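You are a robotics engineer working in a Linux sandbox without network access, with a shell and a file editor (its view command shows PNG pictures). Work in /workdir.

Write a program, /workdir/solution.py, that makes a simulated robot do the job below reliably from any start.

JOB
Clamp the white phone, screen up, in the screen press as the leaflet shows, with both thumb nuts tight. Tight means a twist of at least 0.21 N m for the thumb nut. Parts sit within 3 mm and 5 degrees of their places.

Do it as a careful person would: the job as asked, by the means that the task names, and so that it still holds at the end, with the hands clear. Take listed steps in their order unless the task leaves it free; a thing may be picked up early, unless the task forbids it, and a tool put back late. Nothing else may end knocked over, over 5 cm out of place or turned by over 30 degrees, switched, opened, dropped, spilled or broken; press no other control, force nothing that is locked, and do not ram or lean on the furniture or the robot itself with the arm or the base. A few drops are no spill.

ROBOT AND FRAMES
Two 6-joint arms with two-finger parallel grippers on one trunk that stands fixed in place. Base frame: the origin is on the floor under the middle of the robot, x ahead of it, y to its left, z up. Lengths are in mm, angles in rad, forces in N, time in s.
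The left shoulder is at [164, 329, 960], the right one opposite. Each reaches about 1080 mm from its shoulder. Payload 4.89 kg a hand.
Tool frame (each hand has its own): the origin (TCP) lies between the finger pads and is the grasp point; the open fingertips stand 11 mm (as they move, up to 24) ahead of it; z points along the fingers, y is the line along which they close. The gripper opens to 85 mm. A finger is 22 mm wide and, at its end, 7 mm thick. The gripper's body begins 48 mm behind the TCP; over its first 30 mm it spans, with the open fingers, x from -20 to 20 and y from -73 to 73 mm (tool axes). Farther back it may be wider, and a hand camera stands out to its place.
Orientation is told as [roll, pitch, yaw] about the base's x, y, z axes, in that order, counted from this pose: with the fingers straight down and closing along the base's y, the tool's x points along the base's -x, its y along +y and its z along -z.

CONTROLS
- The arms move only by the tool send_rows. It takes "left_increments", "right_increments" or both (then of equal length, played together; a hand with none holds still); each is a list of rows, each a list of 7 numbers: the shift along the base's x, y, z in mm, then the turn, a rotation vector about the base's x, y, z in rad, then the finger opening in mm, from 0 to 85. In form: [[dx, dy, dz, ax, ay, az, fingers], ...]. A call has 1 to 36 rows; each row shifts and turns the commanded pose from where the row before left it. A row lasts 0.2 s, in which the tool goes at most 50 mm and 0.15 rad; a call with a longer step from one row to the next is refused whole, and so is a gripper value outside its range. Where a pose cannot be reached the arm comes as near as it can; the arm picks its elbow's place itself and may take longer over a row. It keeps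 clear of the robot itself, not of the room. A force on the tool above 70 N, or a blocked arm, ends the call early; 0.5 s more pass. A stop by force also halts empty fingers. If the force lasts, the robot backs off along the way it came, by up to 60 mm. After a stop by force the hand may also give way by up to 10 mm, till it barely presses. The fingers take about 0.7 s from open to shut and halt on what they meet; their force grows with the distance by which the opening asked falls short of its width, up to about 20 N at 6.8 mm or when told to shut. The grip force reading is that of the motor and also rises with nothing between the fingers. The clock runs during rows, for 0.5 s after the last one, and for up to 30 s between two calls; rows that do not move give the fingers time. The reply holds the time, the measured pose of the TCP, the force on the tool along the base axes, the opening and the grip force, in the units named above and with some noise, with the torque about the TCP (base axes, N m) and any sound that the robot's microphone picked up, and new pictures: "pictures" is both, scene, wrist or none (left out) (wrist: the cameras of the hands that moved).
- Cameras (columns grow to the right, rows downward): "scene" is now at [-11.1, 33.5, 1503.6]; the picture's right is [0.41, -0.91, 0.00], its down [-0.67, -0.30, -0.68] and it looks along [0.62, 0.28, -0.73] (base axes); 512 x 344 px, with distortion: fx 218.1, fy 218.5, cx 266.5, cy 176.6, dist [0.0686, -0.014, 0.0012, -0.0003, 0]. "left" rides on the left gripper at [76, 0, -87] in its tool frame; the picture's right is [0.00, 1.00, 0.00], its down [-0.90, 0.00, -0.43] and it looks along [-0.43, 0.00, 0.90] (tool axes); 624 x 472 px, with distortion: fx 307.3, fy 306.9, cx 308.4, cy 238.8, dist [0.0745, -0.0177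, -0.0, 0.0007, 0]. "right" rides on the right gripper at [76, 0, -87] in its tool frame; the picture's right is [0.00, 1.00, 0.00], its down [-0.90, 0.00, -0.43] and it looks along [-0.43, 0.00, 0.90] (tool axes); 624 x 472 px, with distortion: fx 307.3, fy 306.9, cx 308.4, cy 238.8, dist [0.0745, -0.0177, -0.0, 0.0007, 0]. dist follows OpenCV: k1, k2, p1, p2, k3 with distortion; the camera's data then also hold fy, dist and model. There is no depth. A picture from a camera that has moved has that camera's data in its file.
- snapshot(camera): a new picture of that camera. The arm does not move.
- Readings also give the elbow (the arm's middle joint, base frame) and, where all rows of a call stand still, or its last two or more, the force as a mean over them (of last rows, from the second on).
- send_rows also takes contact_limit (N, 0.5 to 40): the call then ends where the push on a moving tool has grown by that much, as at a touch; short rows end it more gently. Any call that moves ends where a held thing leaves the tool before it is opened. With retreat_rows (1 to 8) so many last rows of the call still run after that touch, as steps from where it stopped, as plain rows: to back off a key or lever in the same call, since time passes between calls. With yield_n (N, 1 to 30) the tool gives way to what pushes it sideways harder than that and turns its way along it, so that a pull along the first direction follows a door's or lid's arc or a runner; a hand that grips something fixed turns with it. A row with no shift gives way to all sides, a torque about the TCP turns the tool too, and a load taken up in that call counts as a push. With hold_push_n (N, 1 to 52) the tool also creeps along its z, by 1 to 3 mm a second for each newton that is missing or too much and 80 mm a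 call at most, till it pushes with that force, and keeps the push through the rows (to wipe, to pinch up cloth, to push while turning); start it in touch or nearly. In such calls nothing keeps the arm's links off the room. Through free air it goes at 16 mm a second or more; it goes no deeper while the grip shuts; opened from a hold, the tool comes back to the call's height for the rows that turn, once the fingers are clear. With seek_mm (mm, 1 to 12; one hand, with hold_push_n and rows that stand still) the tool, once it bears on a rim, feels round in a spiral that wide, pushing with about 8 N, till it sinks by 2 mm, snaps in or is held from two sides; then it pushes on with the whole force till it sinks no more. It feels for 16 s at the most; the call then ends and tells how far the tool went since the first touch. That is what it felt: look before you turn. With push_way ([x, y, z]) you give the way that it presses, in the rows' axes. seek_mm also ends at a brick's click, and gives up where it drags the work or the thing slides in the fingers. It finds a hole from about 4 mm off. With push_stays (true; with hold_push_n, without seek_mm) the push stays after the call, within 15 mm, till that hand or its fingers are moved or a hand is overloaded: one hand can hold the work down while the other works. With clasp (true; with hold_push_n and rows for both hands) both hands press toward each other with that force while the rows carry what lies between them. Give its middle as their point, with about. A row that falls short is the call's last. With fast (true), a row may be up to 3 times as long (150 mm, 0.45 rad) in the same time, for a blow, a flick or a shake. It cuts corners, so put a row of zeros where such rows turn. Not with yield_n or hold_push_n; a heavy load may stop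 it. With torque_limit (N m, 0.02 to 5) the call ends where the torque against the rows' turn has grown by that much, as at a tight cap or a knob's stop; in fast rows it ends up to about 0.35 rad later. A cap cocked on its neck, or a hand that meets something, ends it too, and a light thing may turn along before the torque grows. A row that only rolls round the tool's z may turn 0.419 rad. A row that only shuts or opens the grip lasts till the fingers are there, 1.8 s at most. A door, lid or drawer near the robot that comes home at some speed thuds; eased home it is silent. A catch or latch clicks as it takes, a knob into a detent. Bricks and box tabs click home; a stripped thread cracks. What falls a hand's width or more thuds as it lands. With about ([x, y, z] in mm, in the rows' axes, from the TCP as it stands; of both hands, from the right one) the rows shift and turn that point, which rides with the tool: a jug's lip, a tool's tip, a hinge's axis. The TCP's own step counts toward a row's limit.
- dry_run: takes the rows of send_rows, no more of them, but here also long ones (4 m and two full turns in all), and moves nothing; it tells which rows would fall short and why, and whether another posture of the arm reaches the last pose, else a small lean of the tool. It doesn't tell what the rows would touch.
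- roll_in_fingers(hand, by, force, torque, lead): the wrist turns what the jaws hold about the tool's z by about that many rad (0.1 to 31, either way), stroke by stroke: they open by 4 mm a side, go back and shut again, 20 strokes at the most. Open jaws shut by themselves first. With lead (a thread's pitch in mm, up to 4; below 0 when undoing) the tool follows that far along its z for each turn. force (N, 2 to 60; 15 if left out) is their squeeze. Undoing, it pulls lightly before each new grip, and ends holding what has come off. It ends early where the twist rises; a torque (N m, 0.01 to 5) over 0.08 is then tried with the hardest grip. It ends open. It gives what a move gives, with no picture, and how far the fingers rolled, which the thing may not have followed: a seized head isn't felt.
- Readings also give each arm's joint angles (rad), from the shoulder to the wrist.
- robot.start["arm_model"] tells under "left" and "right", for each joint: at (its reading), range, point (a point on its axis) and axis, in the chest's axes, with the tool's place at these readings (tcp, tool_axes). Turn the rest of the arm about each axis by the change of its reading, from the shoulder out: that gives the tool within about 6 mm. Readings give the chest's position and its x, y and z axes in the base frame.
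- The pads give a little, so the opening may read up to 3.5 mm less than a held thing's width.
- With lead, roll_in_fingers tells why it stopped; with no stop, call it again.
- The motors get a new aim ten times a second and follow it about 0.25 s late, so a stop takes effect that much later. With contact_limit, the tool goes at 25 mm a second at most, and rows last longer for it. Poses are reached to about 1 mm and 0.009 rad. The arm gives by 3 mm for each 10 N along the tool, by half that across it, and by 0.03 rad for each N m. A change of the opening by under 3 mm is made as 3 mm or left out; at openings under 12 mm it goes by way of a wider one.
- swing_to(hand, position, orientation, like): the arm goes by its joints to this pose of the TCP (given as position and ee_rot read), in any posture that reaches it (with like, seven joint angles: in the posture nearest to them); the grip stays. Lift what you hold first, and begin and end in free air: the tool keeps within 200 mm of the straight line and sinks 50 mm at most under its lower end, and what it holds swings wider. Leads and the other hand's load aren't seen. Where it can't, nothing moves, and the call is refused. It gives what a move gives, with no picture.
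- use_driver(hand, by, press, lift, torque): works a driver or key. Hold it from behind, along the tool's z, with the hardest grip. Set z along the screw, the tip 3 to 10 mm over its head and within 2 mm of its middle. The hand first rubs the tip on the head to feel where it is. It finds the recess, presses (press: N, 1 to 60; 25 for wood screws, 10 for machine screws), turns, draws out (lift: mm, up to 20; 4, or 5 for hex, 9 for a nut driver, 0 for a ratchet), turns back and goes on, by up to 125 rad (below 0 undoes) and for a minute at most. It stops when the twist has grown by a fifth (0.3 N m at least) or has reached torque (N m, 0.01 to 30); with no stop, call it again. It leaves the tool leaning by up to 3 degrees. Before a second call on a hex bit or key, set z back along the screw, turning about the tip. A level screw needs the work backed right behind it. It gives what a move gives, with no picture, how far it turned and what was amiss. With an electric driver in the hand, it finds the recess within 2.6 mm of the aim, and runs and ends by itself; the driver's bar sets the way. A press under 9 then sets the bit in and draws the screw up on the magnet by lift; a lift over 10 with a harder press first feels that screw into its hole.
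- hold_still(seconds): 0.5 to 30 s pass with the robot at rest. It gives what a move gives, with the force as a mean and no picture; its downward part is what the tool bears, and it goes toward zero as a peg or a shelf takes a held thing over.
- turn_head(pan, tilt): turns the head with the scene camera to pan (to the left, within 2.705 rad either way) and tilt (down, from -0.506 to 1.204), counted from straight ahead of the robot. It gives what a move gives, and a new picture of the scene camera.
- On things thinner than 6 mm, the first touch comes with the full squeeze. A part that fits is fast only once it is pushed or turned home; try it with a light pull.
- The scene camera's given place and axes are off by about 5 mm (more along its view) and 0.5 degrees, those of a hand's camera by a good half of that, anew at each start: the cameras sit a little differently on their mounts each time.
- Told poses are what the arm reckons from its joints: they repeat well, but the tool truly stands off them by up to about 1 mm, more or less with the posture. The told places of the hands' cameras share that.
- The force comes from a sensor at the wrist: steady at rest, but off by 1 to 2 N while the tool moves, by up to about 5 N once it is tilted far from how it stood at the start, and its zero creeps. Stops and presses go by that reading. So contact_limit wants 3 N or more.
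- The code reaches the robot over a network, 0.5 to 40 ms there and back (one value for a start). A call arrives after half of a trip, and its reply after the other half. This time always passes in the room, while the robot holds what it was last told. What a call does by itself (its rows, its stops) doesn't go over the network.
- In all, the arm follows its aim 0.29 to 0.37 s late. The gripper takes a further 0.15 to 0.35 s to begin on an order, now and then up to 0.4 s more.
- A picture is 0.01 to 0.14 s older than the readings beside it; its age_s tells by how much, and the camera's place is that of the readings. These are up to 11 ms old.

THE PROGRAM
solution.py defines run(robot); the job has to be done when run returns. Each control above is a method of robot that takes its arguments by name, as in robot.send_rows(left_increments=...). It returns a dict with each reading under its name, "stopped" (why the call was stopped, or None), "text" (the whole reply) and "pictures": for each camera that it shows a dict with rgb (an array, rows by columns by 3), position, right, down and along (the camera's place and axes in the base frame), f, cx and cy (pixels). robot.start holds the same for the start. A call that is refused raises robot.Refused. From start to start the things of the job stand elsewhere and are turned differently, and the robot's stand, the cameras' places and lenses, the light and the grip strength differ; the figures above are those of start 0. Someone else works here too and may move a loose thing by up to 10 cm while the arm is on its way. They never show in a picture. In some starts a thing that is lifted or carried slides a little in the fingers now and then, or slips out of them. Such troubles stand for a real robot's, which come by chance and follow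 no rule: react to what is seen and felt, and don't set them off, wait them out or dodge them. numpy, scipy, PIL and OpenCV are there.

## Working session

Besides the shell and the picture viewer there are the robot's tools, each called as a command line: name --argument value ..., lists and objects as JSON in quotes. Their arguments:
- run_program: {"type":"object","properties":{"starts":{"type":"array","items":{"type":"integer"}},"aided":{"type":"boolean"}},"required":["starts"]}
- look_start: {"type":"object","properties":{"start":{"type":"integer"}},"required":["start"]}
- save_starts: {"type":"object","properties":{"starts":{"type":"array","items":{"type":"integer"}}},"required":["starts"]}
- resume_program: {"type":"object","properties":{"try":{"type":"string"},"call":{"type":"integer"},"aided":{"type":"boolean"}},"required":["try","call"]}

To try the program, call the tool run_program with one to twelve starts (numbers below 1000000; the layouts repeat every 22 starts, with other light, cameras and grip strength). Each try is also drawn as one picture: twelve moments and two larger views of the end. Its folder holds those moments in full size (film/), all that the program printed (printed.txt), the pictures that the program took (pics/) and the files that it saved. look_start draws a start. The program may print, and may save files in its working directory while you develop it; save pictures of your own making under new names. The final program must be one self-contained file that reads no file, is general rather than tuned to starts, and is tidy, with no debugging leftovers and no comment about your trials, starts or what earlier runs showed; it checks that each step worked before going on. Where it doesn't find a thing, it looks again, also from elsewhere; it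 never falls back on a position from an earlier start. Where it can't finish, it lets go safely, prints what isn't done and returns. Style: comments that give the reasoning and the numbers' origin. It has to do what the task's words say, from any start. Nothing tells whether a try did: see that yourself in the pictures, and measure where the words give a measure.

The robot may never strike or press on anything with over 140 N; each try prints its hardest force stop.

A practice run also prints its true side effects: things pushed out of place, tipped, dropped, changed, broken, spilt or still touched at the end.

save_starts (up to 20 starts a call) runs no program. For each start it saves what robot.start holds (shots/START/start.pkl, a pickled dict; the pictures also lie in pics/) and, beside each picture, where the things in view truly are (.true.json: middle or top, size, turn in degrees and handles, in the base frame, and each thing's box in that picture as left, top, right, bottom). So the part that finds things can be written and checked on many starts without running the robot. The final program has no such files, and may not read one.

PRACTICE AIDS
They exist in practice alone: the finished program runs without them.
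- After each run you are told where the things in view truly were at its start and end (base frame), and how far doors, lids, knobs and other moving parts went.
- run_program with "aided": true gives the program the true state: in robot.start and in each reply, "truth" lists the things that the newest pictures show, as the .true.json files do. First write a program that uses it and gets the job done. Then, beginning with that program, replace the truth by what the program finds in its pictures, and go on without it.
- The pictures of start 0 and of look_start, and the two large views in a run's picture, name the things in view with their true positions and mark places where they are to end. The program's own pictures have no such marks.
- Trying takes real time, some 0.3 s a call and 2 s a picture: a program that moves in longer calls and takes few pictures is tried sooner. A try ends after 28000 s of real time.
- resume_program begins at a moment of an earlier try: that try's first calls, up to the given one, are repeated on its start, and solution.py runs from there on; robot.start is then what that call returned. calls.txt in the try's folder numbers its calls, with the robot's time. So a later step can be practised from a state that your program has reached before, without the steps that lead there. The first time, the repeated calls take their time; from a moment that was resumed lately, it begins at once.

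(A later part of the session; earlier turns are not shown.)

```bash
cd /workdir; sed -n 285,612p src/5_job.py
```

```text
        picture, found = self.robot.start["pictures"]["scene"], []
        for turn in (0.3, -0.3, 0.7, -0.7, None):
            scene = View(picture)
            found = spot(scene, PRESS, pose(BENCH_HEIGHT * UP), [], least=0.35)
            if found or turn is None:
                break
            picture = self.robot.turn_head(pan=pan + turn, tilt=head_tilt)["pictures"]["scene"]
        if not found:
            raise Failure("the press is not to be seen")
        self.bench = Bench(facing_away(found[0]))
        self.bench.sketch(scene)
        self.bench.find_leaflet([scene])
        self.arm, idle = sorted((Arm(self.robot, hand) for hand in ("left", "right")),
                                key=lambda arm: norm(arm.base - found[0][:3, 3]))
        self.park(idle)

    def park(self, idle):
        """Draw the idle arm in, and swing it outward till it is well off the working arm's way."""
        corners = apply(self.bench.frame, box((-330, 330), (-280, 200), (0,)))
        swept = cv2.convexHull(np.r_[corners, [self.arm.base]][:, :2].astype(np.float32))
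        outward, (points, _) = np.sign(idle.base[1] - self.arm.base[1]), hand_points(85)
        stance = idle.stance(idle.T)[0]
        stance[1] = min(stance[1], 400)
        path = [idle.from_stance(stance)]
        while len(path) < 30 and cv2.pointPolygonTest(swept, path[-1][:2, 3].tolist(), True) > -350:
            stance[0] += 0.05 * outward
            T = idle.from_stance(stance)
            if self.bench.sideroom(np.r_[apply(T, points), [idle.stance(T)[1]]]) < 100:
                break
            path.append(T)
        idle.follow(path, speed=40)

    def measure_press(self):
        """Measure the press from several sides, and with it how the camera sits on the hand.

        The press stands still while the hand turns and leans, which tells the two apart.
        """
        bench, views = self.bench, []
        for yaw in (0, 0.6, -0.6):
            view = self.look_at(apply(bench.frame, (0, 0, 20)), 320, yaw, pitch=0.15)
            fits = [Fit([view], PRESS, T, [], ANYHOW * (1, 1, 2, 0.05, 0.05, 1), FAR)
                    for T in spot(view, PRESS, bench.frame, [], (0, -25, 25), least=0.35)[:3]]
            if any(fit.good for fit in fits):
                bench.frame = facing_away(max(fits, key=lambda fit: fit.match).T)
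                views.append(view)
                break
        else:
            raise Failure("the hand camera does not find the press")
        bench.find_leaflet(views)
        bench.observe(view)
        bench.find_edges()  # again, since the arm may have hidden an end from the scene camera
        for yaw, pitch in ((0, 0.5), (1.4, 0.35), (1.4, 0), (-1.4, 0), (-1.4, 0.35)):
            views.append(self.look_at(apply(bench.frame, (0, 0, 20)), 225, yaw, pitch))
        x, guess = np.zeros(12), bench.frame
        spread = np.array([4, 4, 8, 0.01, 0.01, 0.01, 10, 10, 10, 0.0005, 0.0005, 0.05])
        for reach in (20, *FAR, 2):
            edges = [e for e in (Edges(v, PRESS, bench.frame, [], reach) for v in views) if e.count]

            def misfit(x):
                self.camera_error, bench.frame = pose(x[:3], x[3:6]), guess @ pose(x[6:9], x[9:])
                for view in views:
                    view.T = view.told @ self.camera_error
                return np.concatenate([e.misfit(bench.frame) for e in edges])

            x = solve(misfit, np.concatenate([e.weight for e in edges]), x, spread, reach)
            error = misfit(x)
        if np.median(np.abs(error)) > 0.6:
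            raise Setback("the pictures of the press do not agree")
        bench.find_leaflet(views)
        bench.loose.clear()  # what was found before the camera was measured lies too high or low
        for view in views:
            bench.observe(view)
        return True

    def survey(self, wanted=None):
        """Look over the bench around the press, till the wanted part is found if one is named."""
        bench, views = self.bench, []
        places = [(170, -120), (-170, -120)]
        if wanted:
            places += [(-230, 90), (0, 90), (230, 90), (0, -200), (-400, -100)]
        for x, y in places:
            views.append(self.look_at(apply(bench.frame, (x, y, 0)), 340))
            bench.observe(views[-1])
            if wanted and wanted not in bench.loose:
                bench.note(wanted, bench.search(views[-1], wanted, ALL_HEIGHTS))
            if wanted in bench.loose:
                break
        if wanted and wanted not in bench.loose:
            bench.note(wanted, bench.glimpse(views, wanted))
        bench.find_edges()
        return True

    def examine(self, name, yaw):
        """Measure a part where it should be; from three sides if one picture leaves a doubt."""
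        bench, shape, guess = self.bench, PARTS[name], self.bench.loose[name]
        distance = 260 if shape is BAR else 220
        # A nut on its stud can only be higher or lower, which shows best from the side.
        on_stud = name in NUTS and self.seat_error(name, guess)[0] < 5
        views = [self.look_at(guess[:3, 3], distance, yaw, 0.45 * on_stud)]
        bench.observe(views[0], but=name)
        if on_stud:
            fit = max((Fit(views, NUT, moved(self.seat(name), z * UP), bench.things(name), ON_STUD)
                       for z in (0, 5, 10)), key=lambda fit: fit.match)
            fit = Fit(views, NUT, fit.T, bench.things(name), ON_STUD, FINE)
        else:
            fit = Fit(views, shape, guess, bench.things(name), ANYHOW / 5)
        if fit.good and fit.match > 0.75 and name not in self.upset:
            bench.note(name, fit.T)
            return views
        leads = (bench.search(views[0], name, ALL_HEIGHTS), fit.T if fit.good else None,
                 bench.glimpse(views, name), guess)
        guess = next(T for T in leads if T is not None)
        views += [self.look_at(guess[:3, 3], distance, yaw + turn, 0.3) for turn in (1.3, -1.3)]
        bench.note(name, bench.triangulate(views, name, guess))
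        for view in views:
            bench.observe(view, but=name)
        if shape is PHONE and name in bench.loose and all(
                darkness(view, bench.loose[name], []) > 0.6 for view in views):
            raise Failure("the phone has fallen on its face")
        return views

    def locate(self, name):
        """Measure a part and give the views of it; where it is not, look all over."""
        for yaw in (0, 0.5, -0.5, 0.2):
            if name not in self.bench.loose:
                self.survey(name)
            if name in self.bench.loose:
                views = self.examine(name, yaw)
                if name in self.bench.loose:
                    self.upset.discard(name)
                    return views
        raise Failure(f"the {name} is not to be found")

    # ---- handling

    def seat(self, name, turned=0.0):
        x = self.studs.get(name, 0)
        return self.bench.frame @ pose((x, 0, SEAT_HEIGHT[name]), turned * UP)

    def seat_error(self, name, T):
        """How far a pose is beside a part's seat and above it, and by what angle it is off."""
        off = inv(self.seat(name)) @ T
        twist = 0 if PARTS[name].round else abs(np.arcsin(off[1, 0]))
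        return norm(off[:2, 3]), off[2, 3], max(tilt(off), twist)

    def choose_grasp(self, options, T, ground, slack=5):
        """The best of these grasps that the arm reaches and that has room, or None."""
        best, hands = (np.inf, None), {}
        for grasp in sorted(options, key=lambda grasp: grasp.cost):
            if grasp.cost > best[0]:
                break
            if grasp.opening not in hands:
                hands[grasp.opening] = hand_points(grasp.opening, grasp.opening - 6)
            (points, gaps), tool = hands[grasp.opening], T @ grasp.T
            if tilt(tool) < np.pi - MOST_LEAN or not self.reaches(tool, points, slack):
                continue
            way_in = [moved(tool, back * way_out(tool)) for back in (0, 12, OVER_GRASP)]
            if (self.reaches(way_in[-1], points, slack)
                    and all(self.bench.headroom(ground, at, points, gaps) > 0 for at in way_in)):
                stance, _, stretch = self.arm.stance(tool)
                cost = (grasp.cost + 0.2 * abs(stance[5]) + ramp(stretch, 25, 0)
                        + 3 * self.arm.cramped(tool))
                if cost < best[0]:
                    best = (cost, grasp)
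        return best[1]

    def last_look(self, name, views):
        """From just over a part, see that it is still there, and measure it once more."""
        bench, shape, T = self.bench, PARTS[name], self.bench.loose[name]
        view = self.picture()
        bench.observe(view, but=name)
        there = Fit([view], shape, T, bench.things(name), ANYHOW / 5, FAR)
        if there.good and norm(there.T[:3, 3] - T[:3, 3]) < 4:
            bench.note(name, Fit([*views, view], shape, there.T, bench.things(name), ANYHOW / 5).T)
        elif (tilt(T) < 10 * DEGREE and there.share > 0.3  # or else the press may just hide it
              or Silhouettes([view], [bench.traces(view, name)], shape).filled(T) < -0.45):
            raise Setback(f"the {name} is not where it was")
        here = bench.local(bench.loose[name])
        if tilt(here) < 3 * DEGREE and abs(here[2, 3]) < 2:  # it lies flat on the bench
            here = pose(here[:3, 3] * (1, 1, 0.4), heading(here) * UP)
        return bench.frame @ here

    def pick(self, name, grasp, views):
        """Take a part, check by the opening and by a picture that it is held, and lift it."""
        arm, bench, shape = self.arm, self.bench, PARTS[name]
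        goal = bench.loose[name] @ grasp.T
        way, tips = way_out(goal), apply(goal, fingertip(grasp.width) * UP)
        clear = min(((apply(bench.loose[name], shape.corners) - tips) @ way).max() + 4, 42)
        self.travel(moved(goal, max(OVER_GRASP, clear + 8) * way))
        T = self.last_look(name, views)
        goal = T @ grasp.T
        if bench.headroom(bench.heights(name, grow=0), goal, *hand_points(grasp.opening)) < -1.5:
            raise Setback(f"something has come to lie by the {name}")
        arm.set_fingers(grasp.opening)
        arm.follow([moved(goal, (clear + 3) * way)], speed=10)
        arm.settle(moved(goal, (clear + 3) * way))
        if self.lower((arm.T - goal)[:3, 3] @ way, 8, way) > 2:
            raise Setback(f"the fingers met something over the {name}")
        arm.set_fingers(0)  # the fingers' pads give, so the opening reads up to 3.5 mm short
        if not -4.5 < (arm.opening - grasp.width) / (3 if grasp.askew else 1) < 2.5:
            raise Setback(f"the fingers did not get the {name}")
        self.held, self.grasp, self.in_hand = name, grasp, inv(arm.T) @ T
        self.in_hand[1, 3] = inv(grasp.T)[1, 3]  # the fingers have centred it
        if shape.round:  # so that, as with the other parts, its own y joins the fingers
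            self.in_hand = self.in_hand @ pose(turn=heading(grasp.T) * UP)
        self.as_picked = self.in_hand
        del bench.loose[name]
        arm.shift(self.carry_height() * UP, speed=8, rest=2)
        if not grasp.askew:
            self.measure_held(self.picture())

    def holds(self):
        return self.held is not None and self.arm.opening > 0.7 * self.grasp.width

    def measure_held(self, view):
        """See how the part sits in the fingers, where it may have slid. Gives shape and pose."""
        arm, shape = self.arm, PARTS[self.held]
        if not self.holds():
            raise Setback(f"the {self.held} has left the fingers")
        if "pad" in self.held:
            shape = pad_shape(shape.stuff, arm.opening + 0.3)  # rubber narrows in the grip
        # Between flat fingers it can only slide along them and pivot about the line joining them.
        guess = arm.T @ moved(self.as_picked, (self.in_hand - self.as_picked)[:3, 3] * (1, 0, 1),
                              turn_between(self.as_picked, self.in_hand) * (0, 1, 0))
        best = Fit([view], shape, guess, [], NOT_SLID, FINE)
        for slide, sink, droop in sorted(itertools.product((0, 8, -8), (0, 6), (0, 0.15, -0.15)),
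                                         key=np.count_nonzero):
            fit = Fit([view], shape, guess @ pose((slide, 0, -sink), (0, droop, 0)), [], HELD, FAR)
            if fit.good and fit.match > best.match + 0.03:
                best = fit
            if best.good and best.match > 0.75:
                break
        if not best.good:
            raise Setback(f"the {self.held} is not seen clearly in the fingers")
        self.in_hand = inv(arm.T) @ best.T
        return shape, best.T

    def let_go(self, opening):
        arm, name = self.arm, self.held
        self.bench.loose[name], self.held = arm.T @ self.in_hand, None
        arm.set_fingers(opening)
        self.rise()

    def most_level(self, points, gaps):
        """The held part's pose over a level surface: as near to flat as leaves the hand room."""
        tool, corners = inv(self.as_picked), PARTS[self.held].corners
        axis = np.cross(UP, tool[:3, 2]) + 1e-9  # a turn about it brings the hand upright
        for angle in np.arange(0, np.pi - tilt(tool) + DEGREE, 2 * DEGREE):
            T = pose(turn=angle * axis / norm(axis))
            part, hand = apply(T, corners)[:, 2].min(), (apply(T @ tool, points)[:, 2] - gaps).min()
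            if hand > part - 3 and tilt(T @ tool) > np.pi - MOST_LEAN:
                break
        return moved(T, -min(part, hand) * UP)

    def put_aside(self):
        """Lay the held part on the nearest bare spot where it can be taken up well.

        A spot's cost is the way to it in mm; drawbacks count as the detour that they are worth.
        """
        arm, bench, shape = self.arm, self.bench, PARTS[self.held]
        opening = self.grasp.width + (24 if self.grasp.askew else 9)  # room to tip flat
        ground, (points, gaps) = bench.heights(grow=5), hand_points(opening, self.grasp.width)
        upright = [grasp for grasp in grasps(shape) if grasp.cost < 0.1]
        plan = shape.underside(margin=15 if self.grasp.askew else 7) + UP
        unseen = cv2.morphologyEx((bench.cover == 0).astype(np.uint8), cv2.MORPH_OPEN,
                                  np.ones((5, 5)))
        laying, here = self.most_level(points, gaps) @ inv(self.as_picked), bench.local(arm.T)
        yaw = np.arctan2(here[1, 1], here[0, 1]) - np.arctan2(laying[1, 1], laying[0, 1])
        spots = itertools.product(np.arange(-300, 301, 12), np.arange(bench.front + 40, 100, 12),
                                  np.arange(-180, 180, 15) * DEGREE)
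        best = (np.inf, None)
        for cost, x, y, turn in sorted((np.hypot(x - here[0, 3], y - here[1, 3]) + 50 * abs(turn),
                                        x, y, turn) for x, y, turn in spots):
            if cost > best[0]:
                break
            spot_here = pose((x, y, 0), (yaw + turn) * UP)
            T, footprint = bench.frame @ spot_here, apply(spot_here, plan)
            if footprint[:, 1].min() < bench.front + 15 or bench.headroom(ground, T, plan) < 0:
                continue
            tool = T @ laying
            if (self.reaches(tool, points) and self.reaches(moved(tool, OVER_GRASP * UP), points)
                    and bench.headroom(ground, tool, points, gaps) > -1.5):
                columns, rows = bench.cells(footprint).T // 2
                cost += 300 * unseen[rows, columns].mean()
                cost += 300 * arm.cramped(tool)
                cost += 5 * max(0, 185 - bench.sideroom(T[:3, 3]))
                if cost < best[0] and not self.choose_grasp(upright, T, ground, slack=25):
                    cost += 1000
                if cost < best[0]:
                    best = (cost, tool)
        if best[1] is None:
            raise Failure(f"there is no room to lay the {self.held} down")
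        self.travel(moved(best[1], self.carry_height() * UP))
        self.lower(self.carry_height() + 3, force=8)
        if self.grasp.askew or self.slid_far():
            self.upset.add(self.held)
        self.in_hand = self.as_picked
        self.let_go(opening)

    def push_outcome(self, name, touch, ground):
        """How far to push a part at a touch, and a cost that is low if it can then be taken."""
        bench, shape, T = self.bench, PARTS[name], self.bench.loose[name]
        options = [grasp for grasp in grasps(shape) if grasp.cost < 10][::3]
        x, y, _ = apply(bench.local(T), shape.middle)
        flat = bench.frame @ pose((x, y, 0), heading(bench.local(T)) * UP)
        handy, best = apply(bench.frame, (0, -150, 0)), (np.inf, 0)
        for length in range(20, 200, 10):
            change = pushed(shape, T, touch, length)
            footprint = apply(change @ flat, shape.underside(margin=15))
            if (bench.headroom(ground, change @ T, shape.underside(-4)) < -6
                    or apply(inv(bench.frame), footprint)[:, 1].min() < bench.front
                    or bench.sideroom(footprint) < -12 or abs(heading(change)) > 1):
                break
            if (bench.headroom(ground, change @ flat, shape.underside(-4)) > -1
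                    and self.choose_grasp(options, change @ flat, ground, slack=15)):
                return length, length
            gain = norm(flat[:3, 3] - handy) - norm(apply(change, flat[:3, 3]) - handy)
            best = min(best, (400 - gain - 2 * min(length, 40), length))
        return best

    def push_poses(self, name, touch, on_top, length, ground):
        """The first and last pose of the shut fingers in a push, as upright as goes; or None."""
        bench, (points, gaps) = self.bench, hand_points(0)
        top = apply(inv(touch) @ bench.loose[name], PARTS[name].corners)[:, 2].max()
        tips = 0 if on_top else max(1.5 - bench.local(touch)[2, 3], -8)
        band = (tips - 1, tips + (5 if on_top else 9))
        leans = itertools.product(range(-40, 41, 10), range(-30, 31, 10), (180, 0, 90, 270))
        for pitch, roll, yaw in sorted(leans, key=lambda lean: abs(lean[0]) + 1.5 * abs(lean[1])):
```

```bash
cd /workdir; cat src/3_arm.py; cat src/9_debug.py; cat src/1_shapes.py
```

```text
# --------------------------------------------------------------------------------- arm

class Setback(Exception):
    """A step did not work, but it can be tried again after a new look."""


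class Failure(Exception):
    """The job cannot be finished."""


class Arm:
    """One arm: its readings, its geometry, and moves along given poses."""

    AIM_STEP, TURN_STEP = 1.0, 0.5 * DEGREE  # the motors take their aim in steps of this size
    FOREARM_RADIUS = 49  # at its end, where it stands out farthest to the side

    def __init__(self, robot, hand):
        self.robot, self.hand = robot, hand
        model = robot.start["arm_model"][hand]
        joint, across = np.array(model["point"]), np.array(model["axis"][1])
        self.base = joint[0] + robot.start["chest position"]
        self.links = sum(norm(np.cross(joint[b] - joint[a], across)) for a, b in ((1, 3), (3, 4)))
        self.forearm_aside, self.wrist_aside = (joint[4:6] - joint[0]) @ across
        self.knuckle = abs((joint[6] - joint[5]) @ model["axis"][5])
        self.tool = (model["tcp"] - joint[5]) @ model["tool_axes"][2]
        self.note(robot.start)
        self.aim, self.fingers = self.T, min(self.opening, 85.0)
        self.times_blocked = 0

    def note(self, reply):
        turn = Rotation.from_euler("xyz", reply[self.hand + "_ee_rot"]).as_rotvec()
        self.T = pose(reply[self.hand + "_position"], turn) @ FINGERS_DOWN
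        self.opening = reply[self.hand + "_opening"]
        self.torque = np.array(reply[self.hand + "_ft_torque"])

    def stance(self, T):
        """A pose as the arm makes it.

        Gives [swing of the shoulder, the wrist's distance, the TCP's height, the three wrist
        angles], where the forearm ends, and how much more the elbow could stretch.
        """
        wrist = T[:3, 3] - self.tool * T[:3, 2] - self.base
        swing = np.arctan2(wrist[1], wrist[0]) - np.arcsin(
            np.clip(self.wrist_aside / norm(wrist[:2]), -1, 1))
        out, across, _ = pose(turn=swing * UP)[:3, :3].T
        pitch = np.arctan2(T[:3, 2] @ out, -T[2, 2])
        lean = np.arcsin(np.clip(T[:3, 2] @ across, -1, 1))
        knuckle = out * np.cos(pitch) + UP * np.sin(pitch)
        twist = np.arctan2(-knuckle @ T[:3, 1], -knuckle @ T[:3, 0])
        wrist = wrist - self.knuckle * knuckle
        forearm_end = self.base + wrist + (self.forearm_aside - self.wrist_aside) * across
        slack = self.links - np.hypot(wrist @ out, wrist[2])
        return np.array([swing, wrist @ out, T[2, 3], pitch, lean, twist]), forearm_end, slack

    def from_stance(self, stance):
        """The pose of a stance, drawn in where the elbow would have to be quite straight."""
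        swing, distance, height, pitch, lean, twist = stance
        hand = (pose(turn=(0, -pitch, 0)) @ pose((self.knuckle, 0, 0), (lean, 0, 0))
                @ pose((0, 0, -self.tool), twist * UP) @ FINGERS_DOWN)
        rise = height - hand[2, 3] - self.base[2]
        distance = min(distance, np.sqrt(max((self.links - 3) ** 2 - rise ** 2, 0)))
        return pose(self.base, swing * UP) @ pose((distance, self.wrist_aside, rise)) @ hand

    def cramped(self, T):
        """From 0 to 1 as the hand points back toward the robot or in under its own forearm."""
        pitch, lean = self.stance(T)[0][3:5]
        return ramp(min(pitch, lean * np.sign(self.wrist_aside)), -0.3, -1)

    def follow(self, poses, speed=25.0, spin=0.13, rest=1, **limit):
        """Go straight from pose to pose at speed mm a row. False if a given limit ended it."""
        rows, at = [], self.aim
        for T in poses:
            shift, turn = T[:3, 3] - at[:3, 3], turn_between(at, T)
            count = max(1, int(np.ceil(max(norm(shift) / speed, norm(turn) / spin))))
            rows += [(np.r_[shift, turn] / count).tolist() + [self.fingers]] * count
            at = T
        rows += [[0.0] * 6 + [self.fingers]] * rest
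        for first in range(0, len(rows), 36):
            reply = self.robot.send_rows(**{self.hand + "_increments": rows[first:first + 36]},
                                         **limit)
            self.note(reply)
            if reply["stopped"]:
                self.aim = self.T
                if limit and "asked" in reply["stopped"]:
                    return False
                self.times_blocked += "blocked" in reply["stopped"]
                if self.times_blocked > 2:
                    raise Failure("the arm keeps meeting something")
                raise Setback(reply["stopped"])
        self.aim = at
        if norm(at[:3, 3] - self.T[:3, 3]) > 8 or norm(turn_between(at, self.T)) > 0.06:
            self.aim = self.T
            raise Setback("the arm fell short")
        return True

    def shift(self, by, **options):
        return self.follow([moved(self.aim, by)], **options)

    def settle(self, goal):
        """Step the aim till the measured pose is the nearest one that the motors can take."""
        for _ in range(3):
            shift, turn = goal[:3, 3] - self.T[:3, 3], turn_between(self.T, goal)
            shift[np.abs(shift) < 0.55 * self.AIM_STEP] = 0
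            turn[np.abs(turn) < 0.65 * self.TURN_STEP] = 0
            if not shift.any() and not turn.any():
                return
            self.follow([moved(self.aim, shift, turn)])

    def set_fingers(self, opening):
        if opening != self.fingers:
            self.fingers = float(opening)
            self.follow([])

    def roll(self, **how):
        """Turn a nut along its thread; gives the angle rolled, and why it stopped if it did."""
        reply = self.robot.roll_in_fingers(hand=self.hand, lead=THREAD_LEAD, **how)
        self.note(reply)
        self.aim, self.fingers = self.T, float(np.clip(self.opening, 0, 85))
        return reply["fingers rolled"], reply["stopped"] or ""


def hand_points(*openings):
    """Points over the gripper and its camera (tool frame), and the gap that each must keep."""
    fingers, body = [], []
    for opening, j in itertools.product(openings, (-1, 1)):
        end, half = fingertip(opening), opening / 2
        for back, thick in ((0, 7), (5, 8.5), (10, 10), (20, 13), (30, 14)):
            fingers += box(np.linspace(-11, 11, 5), j * (half + np.linspace(0, thick, 3)),
                           (end - back,))
        body += box((-15, 0, 15), j * (half + np.linspace(0, 31, 4)), (end - 38,))
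    body += box((-20, -7, 7, 20), np.linspace(-73, 73, 12), (-48, -78))
    body += [(x, y, z) for x, y in circle(45, count=16) for z in (-80, *range(-110, -300, -45))]
    body += box(np.linspace(52, 102, 5), np.linspace(-22, 22, 4), (-76, -112))  # the camera
    return np.array(fingers + body), np.r_[np.full(len(fingers), 0.3), np.full(len(body), 8.0)]



# ---- DEV ONLY
import pickle, time, functools, traceback
np.set_printoptions(precision=2, suppress=True, linewidth=200)
_log = []; _calls = []; _clock = [0]; _t0 = time.time()
def LOG(*a):
    _log.append(f'{_clock[0]:6.1f} #{len(_calls):<3d} ' + ' '.join(str(x) for x in a))
def _s(T): return f'{T[:3,3]} {np.degrees(Rotation.from_matrix(T[:3,:3]).as_euler("xyz")).round(1)}'
class _Proxy:
    def __init__(s, r): s._r = r; s.start = r.start; s.Refused = r.Refused
    def __getattr__(s, n):
        f = getattr(s._r, n)
        def g(**k):
            o = f(**k); _calls.append((n, k, {a: b for a, b in o.items() if a != 'pictures'})); _clock[0] = o.get('clock', _clock[0])
            h = 'left' if 'left_increments' in k or k.get('hand') == 'left' else 'right'
            extra = [l for l in o['text'].split('\n') if not l.startswith(('left', 'right', 'chest', 'head', 'clock', 'taken', 'stops so'))]
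            if extra or 'contact_limit' in k or n == 'hold_still':
                LOG('   ', n, {a: b for a, b in k.items() if 'incr' not in a and a != 'hand'}, [e[:24] + '.. as asked' if 'as was asked' in e else e[:130] for e in extra], o.get(h + '_position'), o.get(h + '_ee_rot') if n != 'send_rows' else '', 'F', o.get(h + '_force'), 'T', o.get(h + '_ft_torque'), o.get(h + '_opening'))
            return o
        return g
def _wrap(cls, name, after):
    f = getattr(cls, name)
    @functools.wraps(f)
    def g(self, *a, **k):
        try: r = f(self, *a, **k)
        except (Setback, Failure) as e:
            if not hasattr(e, 'seen'): e.seen = 1; LOG('!!', name, str(e)[:120])
            raise
        m = after(self, r, *a, **k)
        if m: LOG(name, m)
        return r
    setattr(cls, name, g)
def _b(j): b = j.bench; return f'press {_s(b.frame)} leaflet {None if b.leaflet is None else _s(b.local(b.leaflet))} edges {b.left} {b.right} {b.front}'
_wrap(Job, 'find_press', lambda j, r: j.arm.hand + ' ' + _b(j))
_wrap(Job, 'measure_press', lambda j, r: _b(j) + ' cam ' + _s(j.camera_error))
_wrap(Job, 'survey', lambda j, r, *a: f'{a} edges {j.bench.left} {j.bench.right} {j.bench.front} ' + '; '.join(f'{n[:9]} {T[:3,3].round()}' for n, T in j.bench.loose.items()))
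_wrap(Job, 'locate', lambda j, r, n, *a: f'{n} {_s(j.bench.loose[n])} local {_s(j.bench.local(j.bench.loose[n]))}')
_wrap(Job, 'pick', lambda j, r, n, *a: f'{n} exact={a[0].exact} askew={a[0].askew} cost {a[0].cost:.1f} w {a[0].width:.1f} stance {np.degrees(j.arm.stance(j.arm.T)[0][3:]).round()} grasp {_s(inv(j.as_picked) @ FINGERS_DOWN)} open {j.arm.opening} slack {j.arm.stance(j.arm.T)[2]:.0f} side {j.sideroom(j.arm.T, hand_points(60)[0]):.0f}')
_fit = Fit.__init__; _last = [None]
def _fi(s, *a, **k): _fit(s, *a, **k); _last[0] = s
Fit.__init__ = _fi
_wrap(Job, 'measure_held', lambda j, r, *a: f'slid {_s(inv(j.as_picked) @ j.in_hand)} at {_s(j.bench.local(r[1]))} m {_last[0].match:.2f}')
for _n in ('set_in', 'nudge', 'put_aside', 'recover', 'mount', 'run_down', 'tighten', 'inspect', 'withdraw'):
    _wrap(Job, _n, lambda j, r, *a: f'{a} done {"" if r is None else r}')
for _n in ('travel', 'look_at', 'line_up'):
    _wrap(Job, _n, lambda j, r, *a, **k: None)
_wrap(Bench, 'triangulate', lambda b, r, v, n, g: f'{n} guess {b.local(g)[:3,3]} -> {None if r is None else _s(b.local(r))}')
_wrap(Job, 'push_poses', lambda j, r, n, a, t, l, g: r and f'touch {_s(j.bench.local(a))} top={t} {l} mm {_s(j.bench.local(r[0]) @ FINGERS_DOWN)}')
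_wrap(Job, 'most_level', lambda j, r, *a: _s(r))
def _nuts(o): return [t['yaw'] for t in sorted(o.get('truth', []), key=lambda t: -t.get('centre', (0, 0))[1]) if 'nut' in t['name']]
def _du(j, r, n, *a):
    h = j.arm.hand; seq = list(itertools.takewhile(lambda c: c[2][h + '_opening'] < 31, _calls[-3::-1]))[::-1]
    return f'Q {n[:6]} {r:.2f} steps {len(seq)} {seq and _nuts(seq[0][2])} -> {_nuts(_calls[-1][2])} grip {seq and seq[0][2][h + "_finger_force"]}: ' + ' '.join(str(round(100 * c[2][h + '_ft_torque'][2])) for c in seq)
_wrap(Job, 'draw_up', _du)
_states = {}; _drift = []
_wrap(Arm, 'follow', lambda a, r, *x, **k: _drift.append((len(_calls), (a.aim - a.T)[:3, 3], turn_between(a.T, a.aim))))
def _keep(j, r):
    b = j.bench; _states[len(_calls)] = dict(tool=j.arm.T, opening=j.arm.opening, frame=b.frame, cam=j.camera_error, loose=dict(b.loose), seated=dict(b.seated), leaflet=b.leaflet, held=j.held, in_hand=j.in_hand, as_picked=j.as_picked, edges=(b.left, b.right, b.front))
_wrap(Job, 'picture', _keep)
_run = run
def run(robot):
    _log.clear(); _calls.clear()
    try: _run(_Proxy(robot))
    except Exception:
        LOG(traceback.format_exc()); raise
    finally:
        LOG('real', round(time.time() - _t0), 'cpu', round(time.process_time()))
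        open('log.txt', 'w').write('\n'.join(_log) + '\n')
        pickle.dump(_states, open('states.pkl', 'wb')); pickle.dump((_calls, _drift), open('calls.pkl', 'wb'))
"""Clamp the phone in the screen press.

The leaflet's order is: green pad, phone (screen up), red pad, pressure plate (boss up),
bridge bar over both studs, two thumb nuts. One arm does it all. Every thing is found by
its colour and then measured by fitting its known outline to the hand camera's pictures.

Each part goes through one loop: look where it is; if that is not its seat, bring it one step
nearer (push it clear, lay it down for a better grip, set it in, screw it down); look again.
So the same loop checks each step, and copes with a part that was moved or has slipped.

Lengths are in mm, angles in rad, and a pose is a 4 x 4 matrix.
"""
import functools
import itertools
from collections import namedtuple

import cv2
import numpy as np
from numpy.linalg import inv, norm
from scipy.ndimage import gaussian_filter1d, maximum_filter1d
from scipy.optimize import differential_evolution
from scipy.spatial import ConvexHull
from scipy.spatial.transform import Rotation

# ---------------------------------------------------------------------------- geometry

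UP = np.array([0.0, 0.0, 1.0])
DEGREE = np.pi / 180
FINGERS_DOWN = np.diag([-1.0, 1.0, -1.0, 1.0])  # the tool at roll = pitch = yaw = 0


def pose(at=(0, 0, 0), turn=(0, 0, 0)):
    T = np.eye(4)
    T[:3, :3] = cv2.Rodrigues(np.array(turn, float))[0]
    T[:3, 3] = at
    return T


def apply(T, points):
    return np.asarray(points, float) @ T[:3, :3].T + T[:3, 3]


def moved(T, shift=(0, 0, 0), turn=(0, 0, 0)):
    """T shifted, and turned about its own origin, both along the base's axes."""
    return pose(T[:3, 3] + shift, turn) @ pose(-T[:3, 3]) @ T


def turn_between(A, B):
    return Rotation.from_matrix(B[:3, :3] @ A[:3, :3].T).as_rotvec()


def tilt(T):
    return np.arccos(np.clip(T[2, 2], -1, 1))


def heading(T):
    return np.arctan2(T[1, 0], T[0, 0])


def ramp(x, low, high):
    """0 at low, 1 at high, straight between them."""
    return np.clip((x - low) / (high - low), 0, 1)


# ------------------------------------------------------------------------------ shapes

class Solid:
    """A convex body. Its stuff says what it looks like; a traced one is used to measure."""

    def __init__(self, stuff, corners, traced=True):
        self.stuff, self.traced = stuff, traced
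        self.corners = np.array(corners, float)
        self.planes = np.unique(ConvexHull(self.corners).equations.round(6), axis=0)

    def entry(self, eyes, rays):
        """How far each ray runs before it enters the body; infinite where it misses."""
        outside = eyes @ self.planes[:, :3].T + self.planes[:, 3]
        rate = rays @ self.planes[:, :3].T + 1e-12
        run = -outside / rate
        near = np.where(rate < 0, run, 0).max(-1)
        far = np.where(rate > 0, run, np.inf).min(-1)
        return np.where(near < far, near, np.inf)


def box(xs, ys, zs):
    return list(itertools.product(xs, ys, zs))


def prism(plan, low, high):
    return [(x, y, z) for x, y in plan for z in (low, high)]


def face(plan, z):
    return prism(plan, z - 0.04, z)


def circle(radius, x=0.0, count=32):
    angles = np.arange(count) * 2 * np.pi / count
    return [(x + radius * np.cos(a), radius * np.sin(a)) for a in angles]


def rounded(half_length, half_width, radius):
    return [(i * (half_length - radius + radius * np.cos(a)),
             j * (half_width - radius + radius * np.sin(a)))
            for i in (-1, 1) for j in (-1, 1) for a in np.linspace(0, np.pi / 2, 5)]


class Shape:
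    """A rigid thing, with its origin in the middle of its underside and x along it.

    The first solid is the face that it is searched by. grip is the range of heights over
    which its sides can be held.
    """

    def __init__(self, solids, grip=(0, 0)):
        self.solids, self.grip = solids, grip
        self.stuff = solids[0].stuff
        self.face = solids[0].corners.max(0)
        self.corners = np.concatenate([s.corners for s in solids])
        self.length, self.width, _ = np.ptp(self.corners, axis=0)
        self.height = self.corners[:, 2].max()
        self.round = self.length < 1.1 * self.width
        self.middle = np.mean(grip) * UP

    def underside(self, margin=0):
        """Points all over the underside, and over a margin around it."""
        half = np.array([self.length, self.width]) / 2 + margin
        points = np.array(box(*(np.linspace(-h, h, int(h / 3) + 2) for h in half), (0,)))
        return points[norm(points, axis=1) < 1.1 * half[0]] if self.round else points


# The sizes of the kit were triangulated from close pictures of the hand camera.
BASE_TOP, GUIDE_TOP, STUD_TOP = 12.0, 41.0, 74.0  # over the bench
STUD_X = 90.0  # each stud, from the middle of the press
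THREAD_LEAD = 1.25  # M8
RIDGE = 45 * DEGREE  # from one ridge of a nut's knurl to the next, as the fingers feel them
ON_THREAD = STUD_TOP - 3.5  # a nut slips this far over its stud before the thread begins


def press_shape():
    """Blue base, two black U-guides with chamfered lips (0.7 mm of play a side), studs."""
    solids = [Solid("blue", box((-111.7, 111.7), (-47.7, 47.7), (1.6, 11.2))
                    + box((-111.1, 111.1), (-47.1, 47.1), (1.0, 11.8)))]
    wall, lip = (BASE_TOP, GUIDE_TOP - 3), (GUIDE_TOP,)
    for i in (-1, 1):
        solids.append(Solid("black", box((66.7 * i, 71.6 * i), (-35.35, 35.35), wall)
                            + box((69.0 * i, 71.6 * i), (-35.35, 35.35), lip)))
        for j in (-1, 1):
            solids.append(Solid("black", box((46.1 * i, 66.7 * i), (30.45 * j, 35.35 * j), wall)
                                + box((46.1 * i, 66.7 * i), (32.8 * j, 35.35 * j), lip)))
        solids.append(Solid("steel", prism(circle(4.5, STUD_X * i, 12), BASE_TOP, STUD_TOP),
                            traced=False))
    return Shape(solids)


def pad_shape(colour, width=59.4):
    return Shape([Solid(colour, prism(rounded(65.9, width / 2, 6), 0.4, 8))], grip=(0, 8))


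def faced_shape(stuff, plan, grip, *more):
    """A metal part: its sides mirror what is around it, so only the top face is traced."""
    low, top = grip
    return Shape([Solid(stuff, face(plan, top)),
                  Solid("side", prism(plan, low, top - 0.05), traced=False), *more], grip)


def hand_shape(opening):
    """What the hand camera sees of the gripper: palm, fingers and their links."""
    end, half = fingertip(opening), opening / 2
    bodies = [box((-20, 20), (-40, 40), (-78, -52))]
    for j in (-1, 1):
        bodies.append(box((-11.5, 11.5), (j * (half - 0.3), j * (half + 8)), (end + 0.5,))
                      + box((-11.5, 11.5), (j * (half - 0.3), j * (half + 15)),
                            (end - 20, end - 40)))
        bodies.append(box((-15, 15), (j * (half + 4), j * (half + 31)), (end - 38, end - 60))
                      + box((-20, 20), (j * 6, j * 73), (-60, -78)))
    return Shape([Solid("hand", corners, traced=False) for corners in bodies])


def fingertip(opening):
    """How far the fingertips stand ahead of the TCP; from touching a table at each opening."""
    return float(np.interp(opening, (0, 24, 45, 60, 72, 85), (24.3, 24, 21.9, 19.2, 16.1, 11.1)))


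PRESS = press_shape()
GUIDES_AND_STUDS = Shape(PRESS.solids[1:])
PHONE = Shape([Solid("neutral", face(rounded(66, 29.35, 6.8), 9.4)),  # the white rim
               Solid("screen", face(rounded(64.1, 27.8, 4.9), 9.5)),
               Solid("side", prism(rounded(66, 29.7, 7), 0, 9.3), traced=False)], grip=(0, 9))
PLATE = faced_shape("grey", rounded(65.8, 29.6, 5.7), (0, 7.8),
                    Solid("steel", prism(circle(16, count=16), 7.8, 16), traced=False))
BAR = faced_shape("orange", rounded(105.85, 11.9, 0.1), (0, 9.9),
                  *[Solid("hole", face(circle(4.75, STUD_X * i), 9.95)) for i in (-1, 1)])
COLLAR = Solid("side", prism(circle(8, count=16), 0.1, 5), traced=False)
NUT = faced_shape("yellow", circle(14.57), (5, 14.95),  # a knurled disc on a narrow collar
                  Solid("hole", face(circle(4.29), 15)), COLLAR)
NUT_FROM_BELOW = Shape([Solid("yellow", face(circle(14.57), 5)), NUT.solids[1],
                        Solid("hole", face(circle(4.29), 0.05)), COLLAR])
# An A3 sheet that leans back by 30 degrees; the origin is the middle of its lower edge.
LEAFLET = Shape([Solid("paper", box((-213, 213), (-3, 195), (0,))
                       + box((-213, 213), (-3,), (8,))
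                       + box((-213, 213), (146, 156), (268,)), traced=False)])

# Leaflet steps 2 to 6: each part lies on the one before. The nuts of step 7 lie on the bar.
STACK = {"green pad": pad_shape("green"), "phone": PHONE, "red pad": pad_shape("red"),
         "pressure plate": PLATE, "bridge bar": BAR}
NUTS = ("first thumb nut", "second thumb nut")
PARTS = {**STACK, **{name: NUT for name in NUTS}}
SEAT_HEIGHT = dict(zip(PARTS, (BASE_TOP, 20.0, 29.3, 37.3, 53.3, 63.3, 63.3)))
```

```bash
cd /workdir; ls runs/034_start75; cat runs/034_start75/printed.txt; sed -n 268,290p runs/034_start75/calls.txt | cut -c1-3000
```

```text
calls.txt
film
film.png
pics
printed.txt
solution.py
fitting the phone: stopped in row 12 (right hand): the held thing left the tool; the commanded pose is now the measured one; trying again
fitting the pressure plate: stopped in row 7 (right hand): the held thing left the tool; the commanded pose is now the measured one; trying again
fitting the first thumb nut: the first thumb nut is not where it was; trying again
fitting the second thumb nut: stopped in row 13 (right hand): the force on the tool passed its limit at 70 N (the readings are from after the stop); the commanded pose is now the measured one; trying again
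fitting the second thumb nut: stopped in row 3 (right hand): the held thing left the tool; the commanded pose is now the measured one; trying again
The second thumb nut bore 0.50 N m.
The first thumb nut bore 0.48 N m.
The second thumb nut bore 0.48 N m.
The first thumb nut bore 0.44 N m.
The second thumb nut bore 0.43 N m.
The first thumb nut bore 0.42 N m.
The phone is clamped and both thumb nuts are tight.
268 644.9 s send_rows
269 644.9 s snapshot
270 647.9 s send_rows
271 647.9 s snapshot
272 650.1 s send_rows
273 651.4 s send_rows
274 652.4 s send_rows
275 654.7 s send_rows
276 656.8 s send_rows
277 658.0 s send_rows
278 658.1 s snapshot
279 661.3 s send_rows
280 663.5 s send_rows
281 664.5 s send_rows
282 665.8 s send_rows
283 667.2 s send_rows
284 668.9 s send_rows
285 671.6 s send_rows
286 671.6 s snapshot
287 677.6 s send_rows
288 677.6 s snapshot
289 685.6 s send_rows
290 687.5 s send_rows
```

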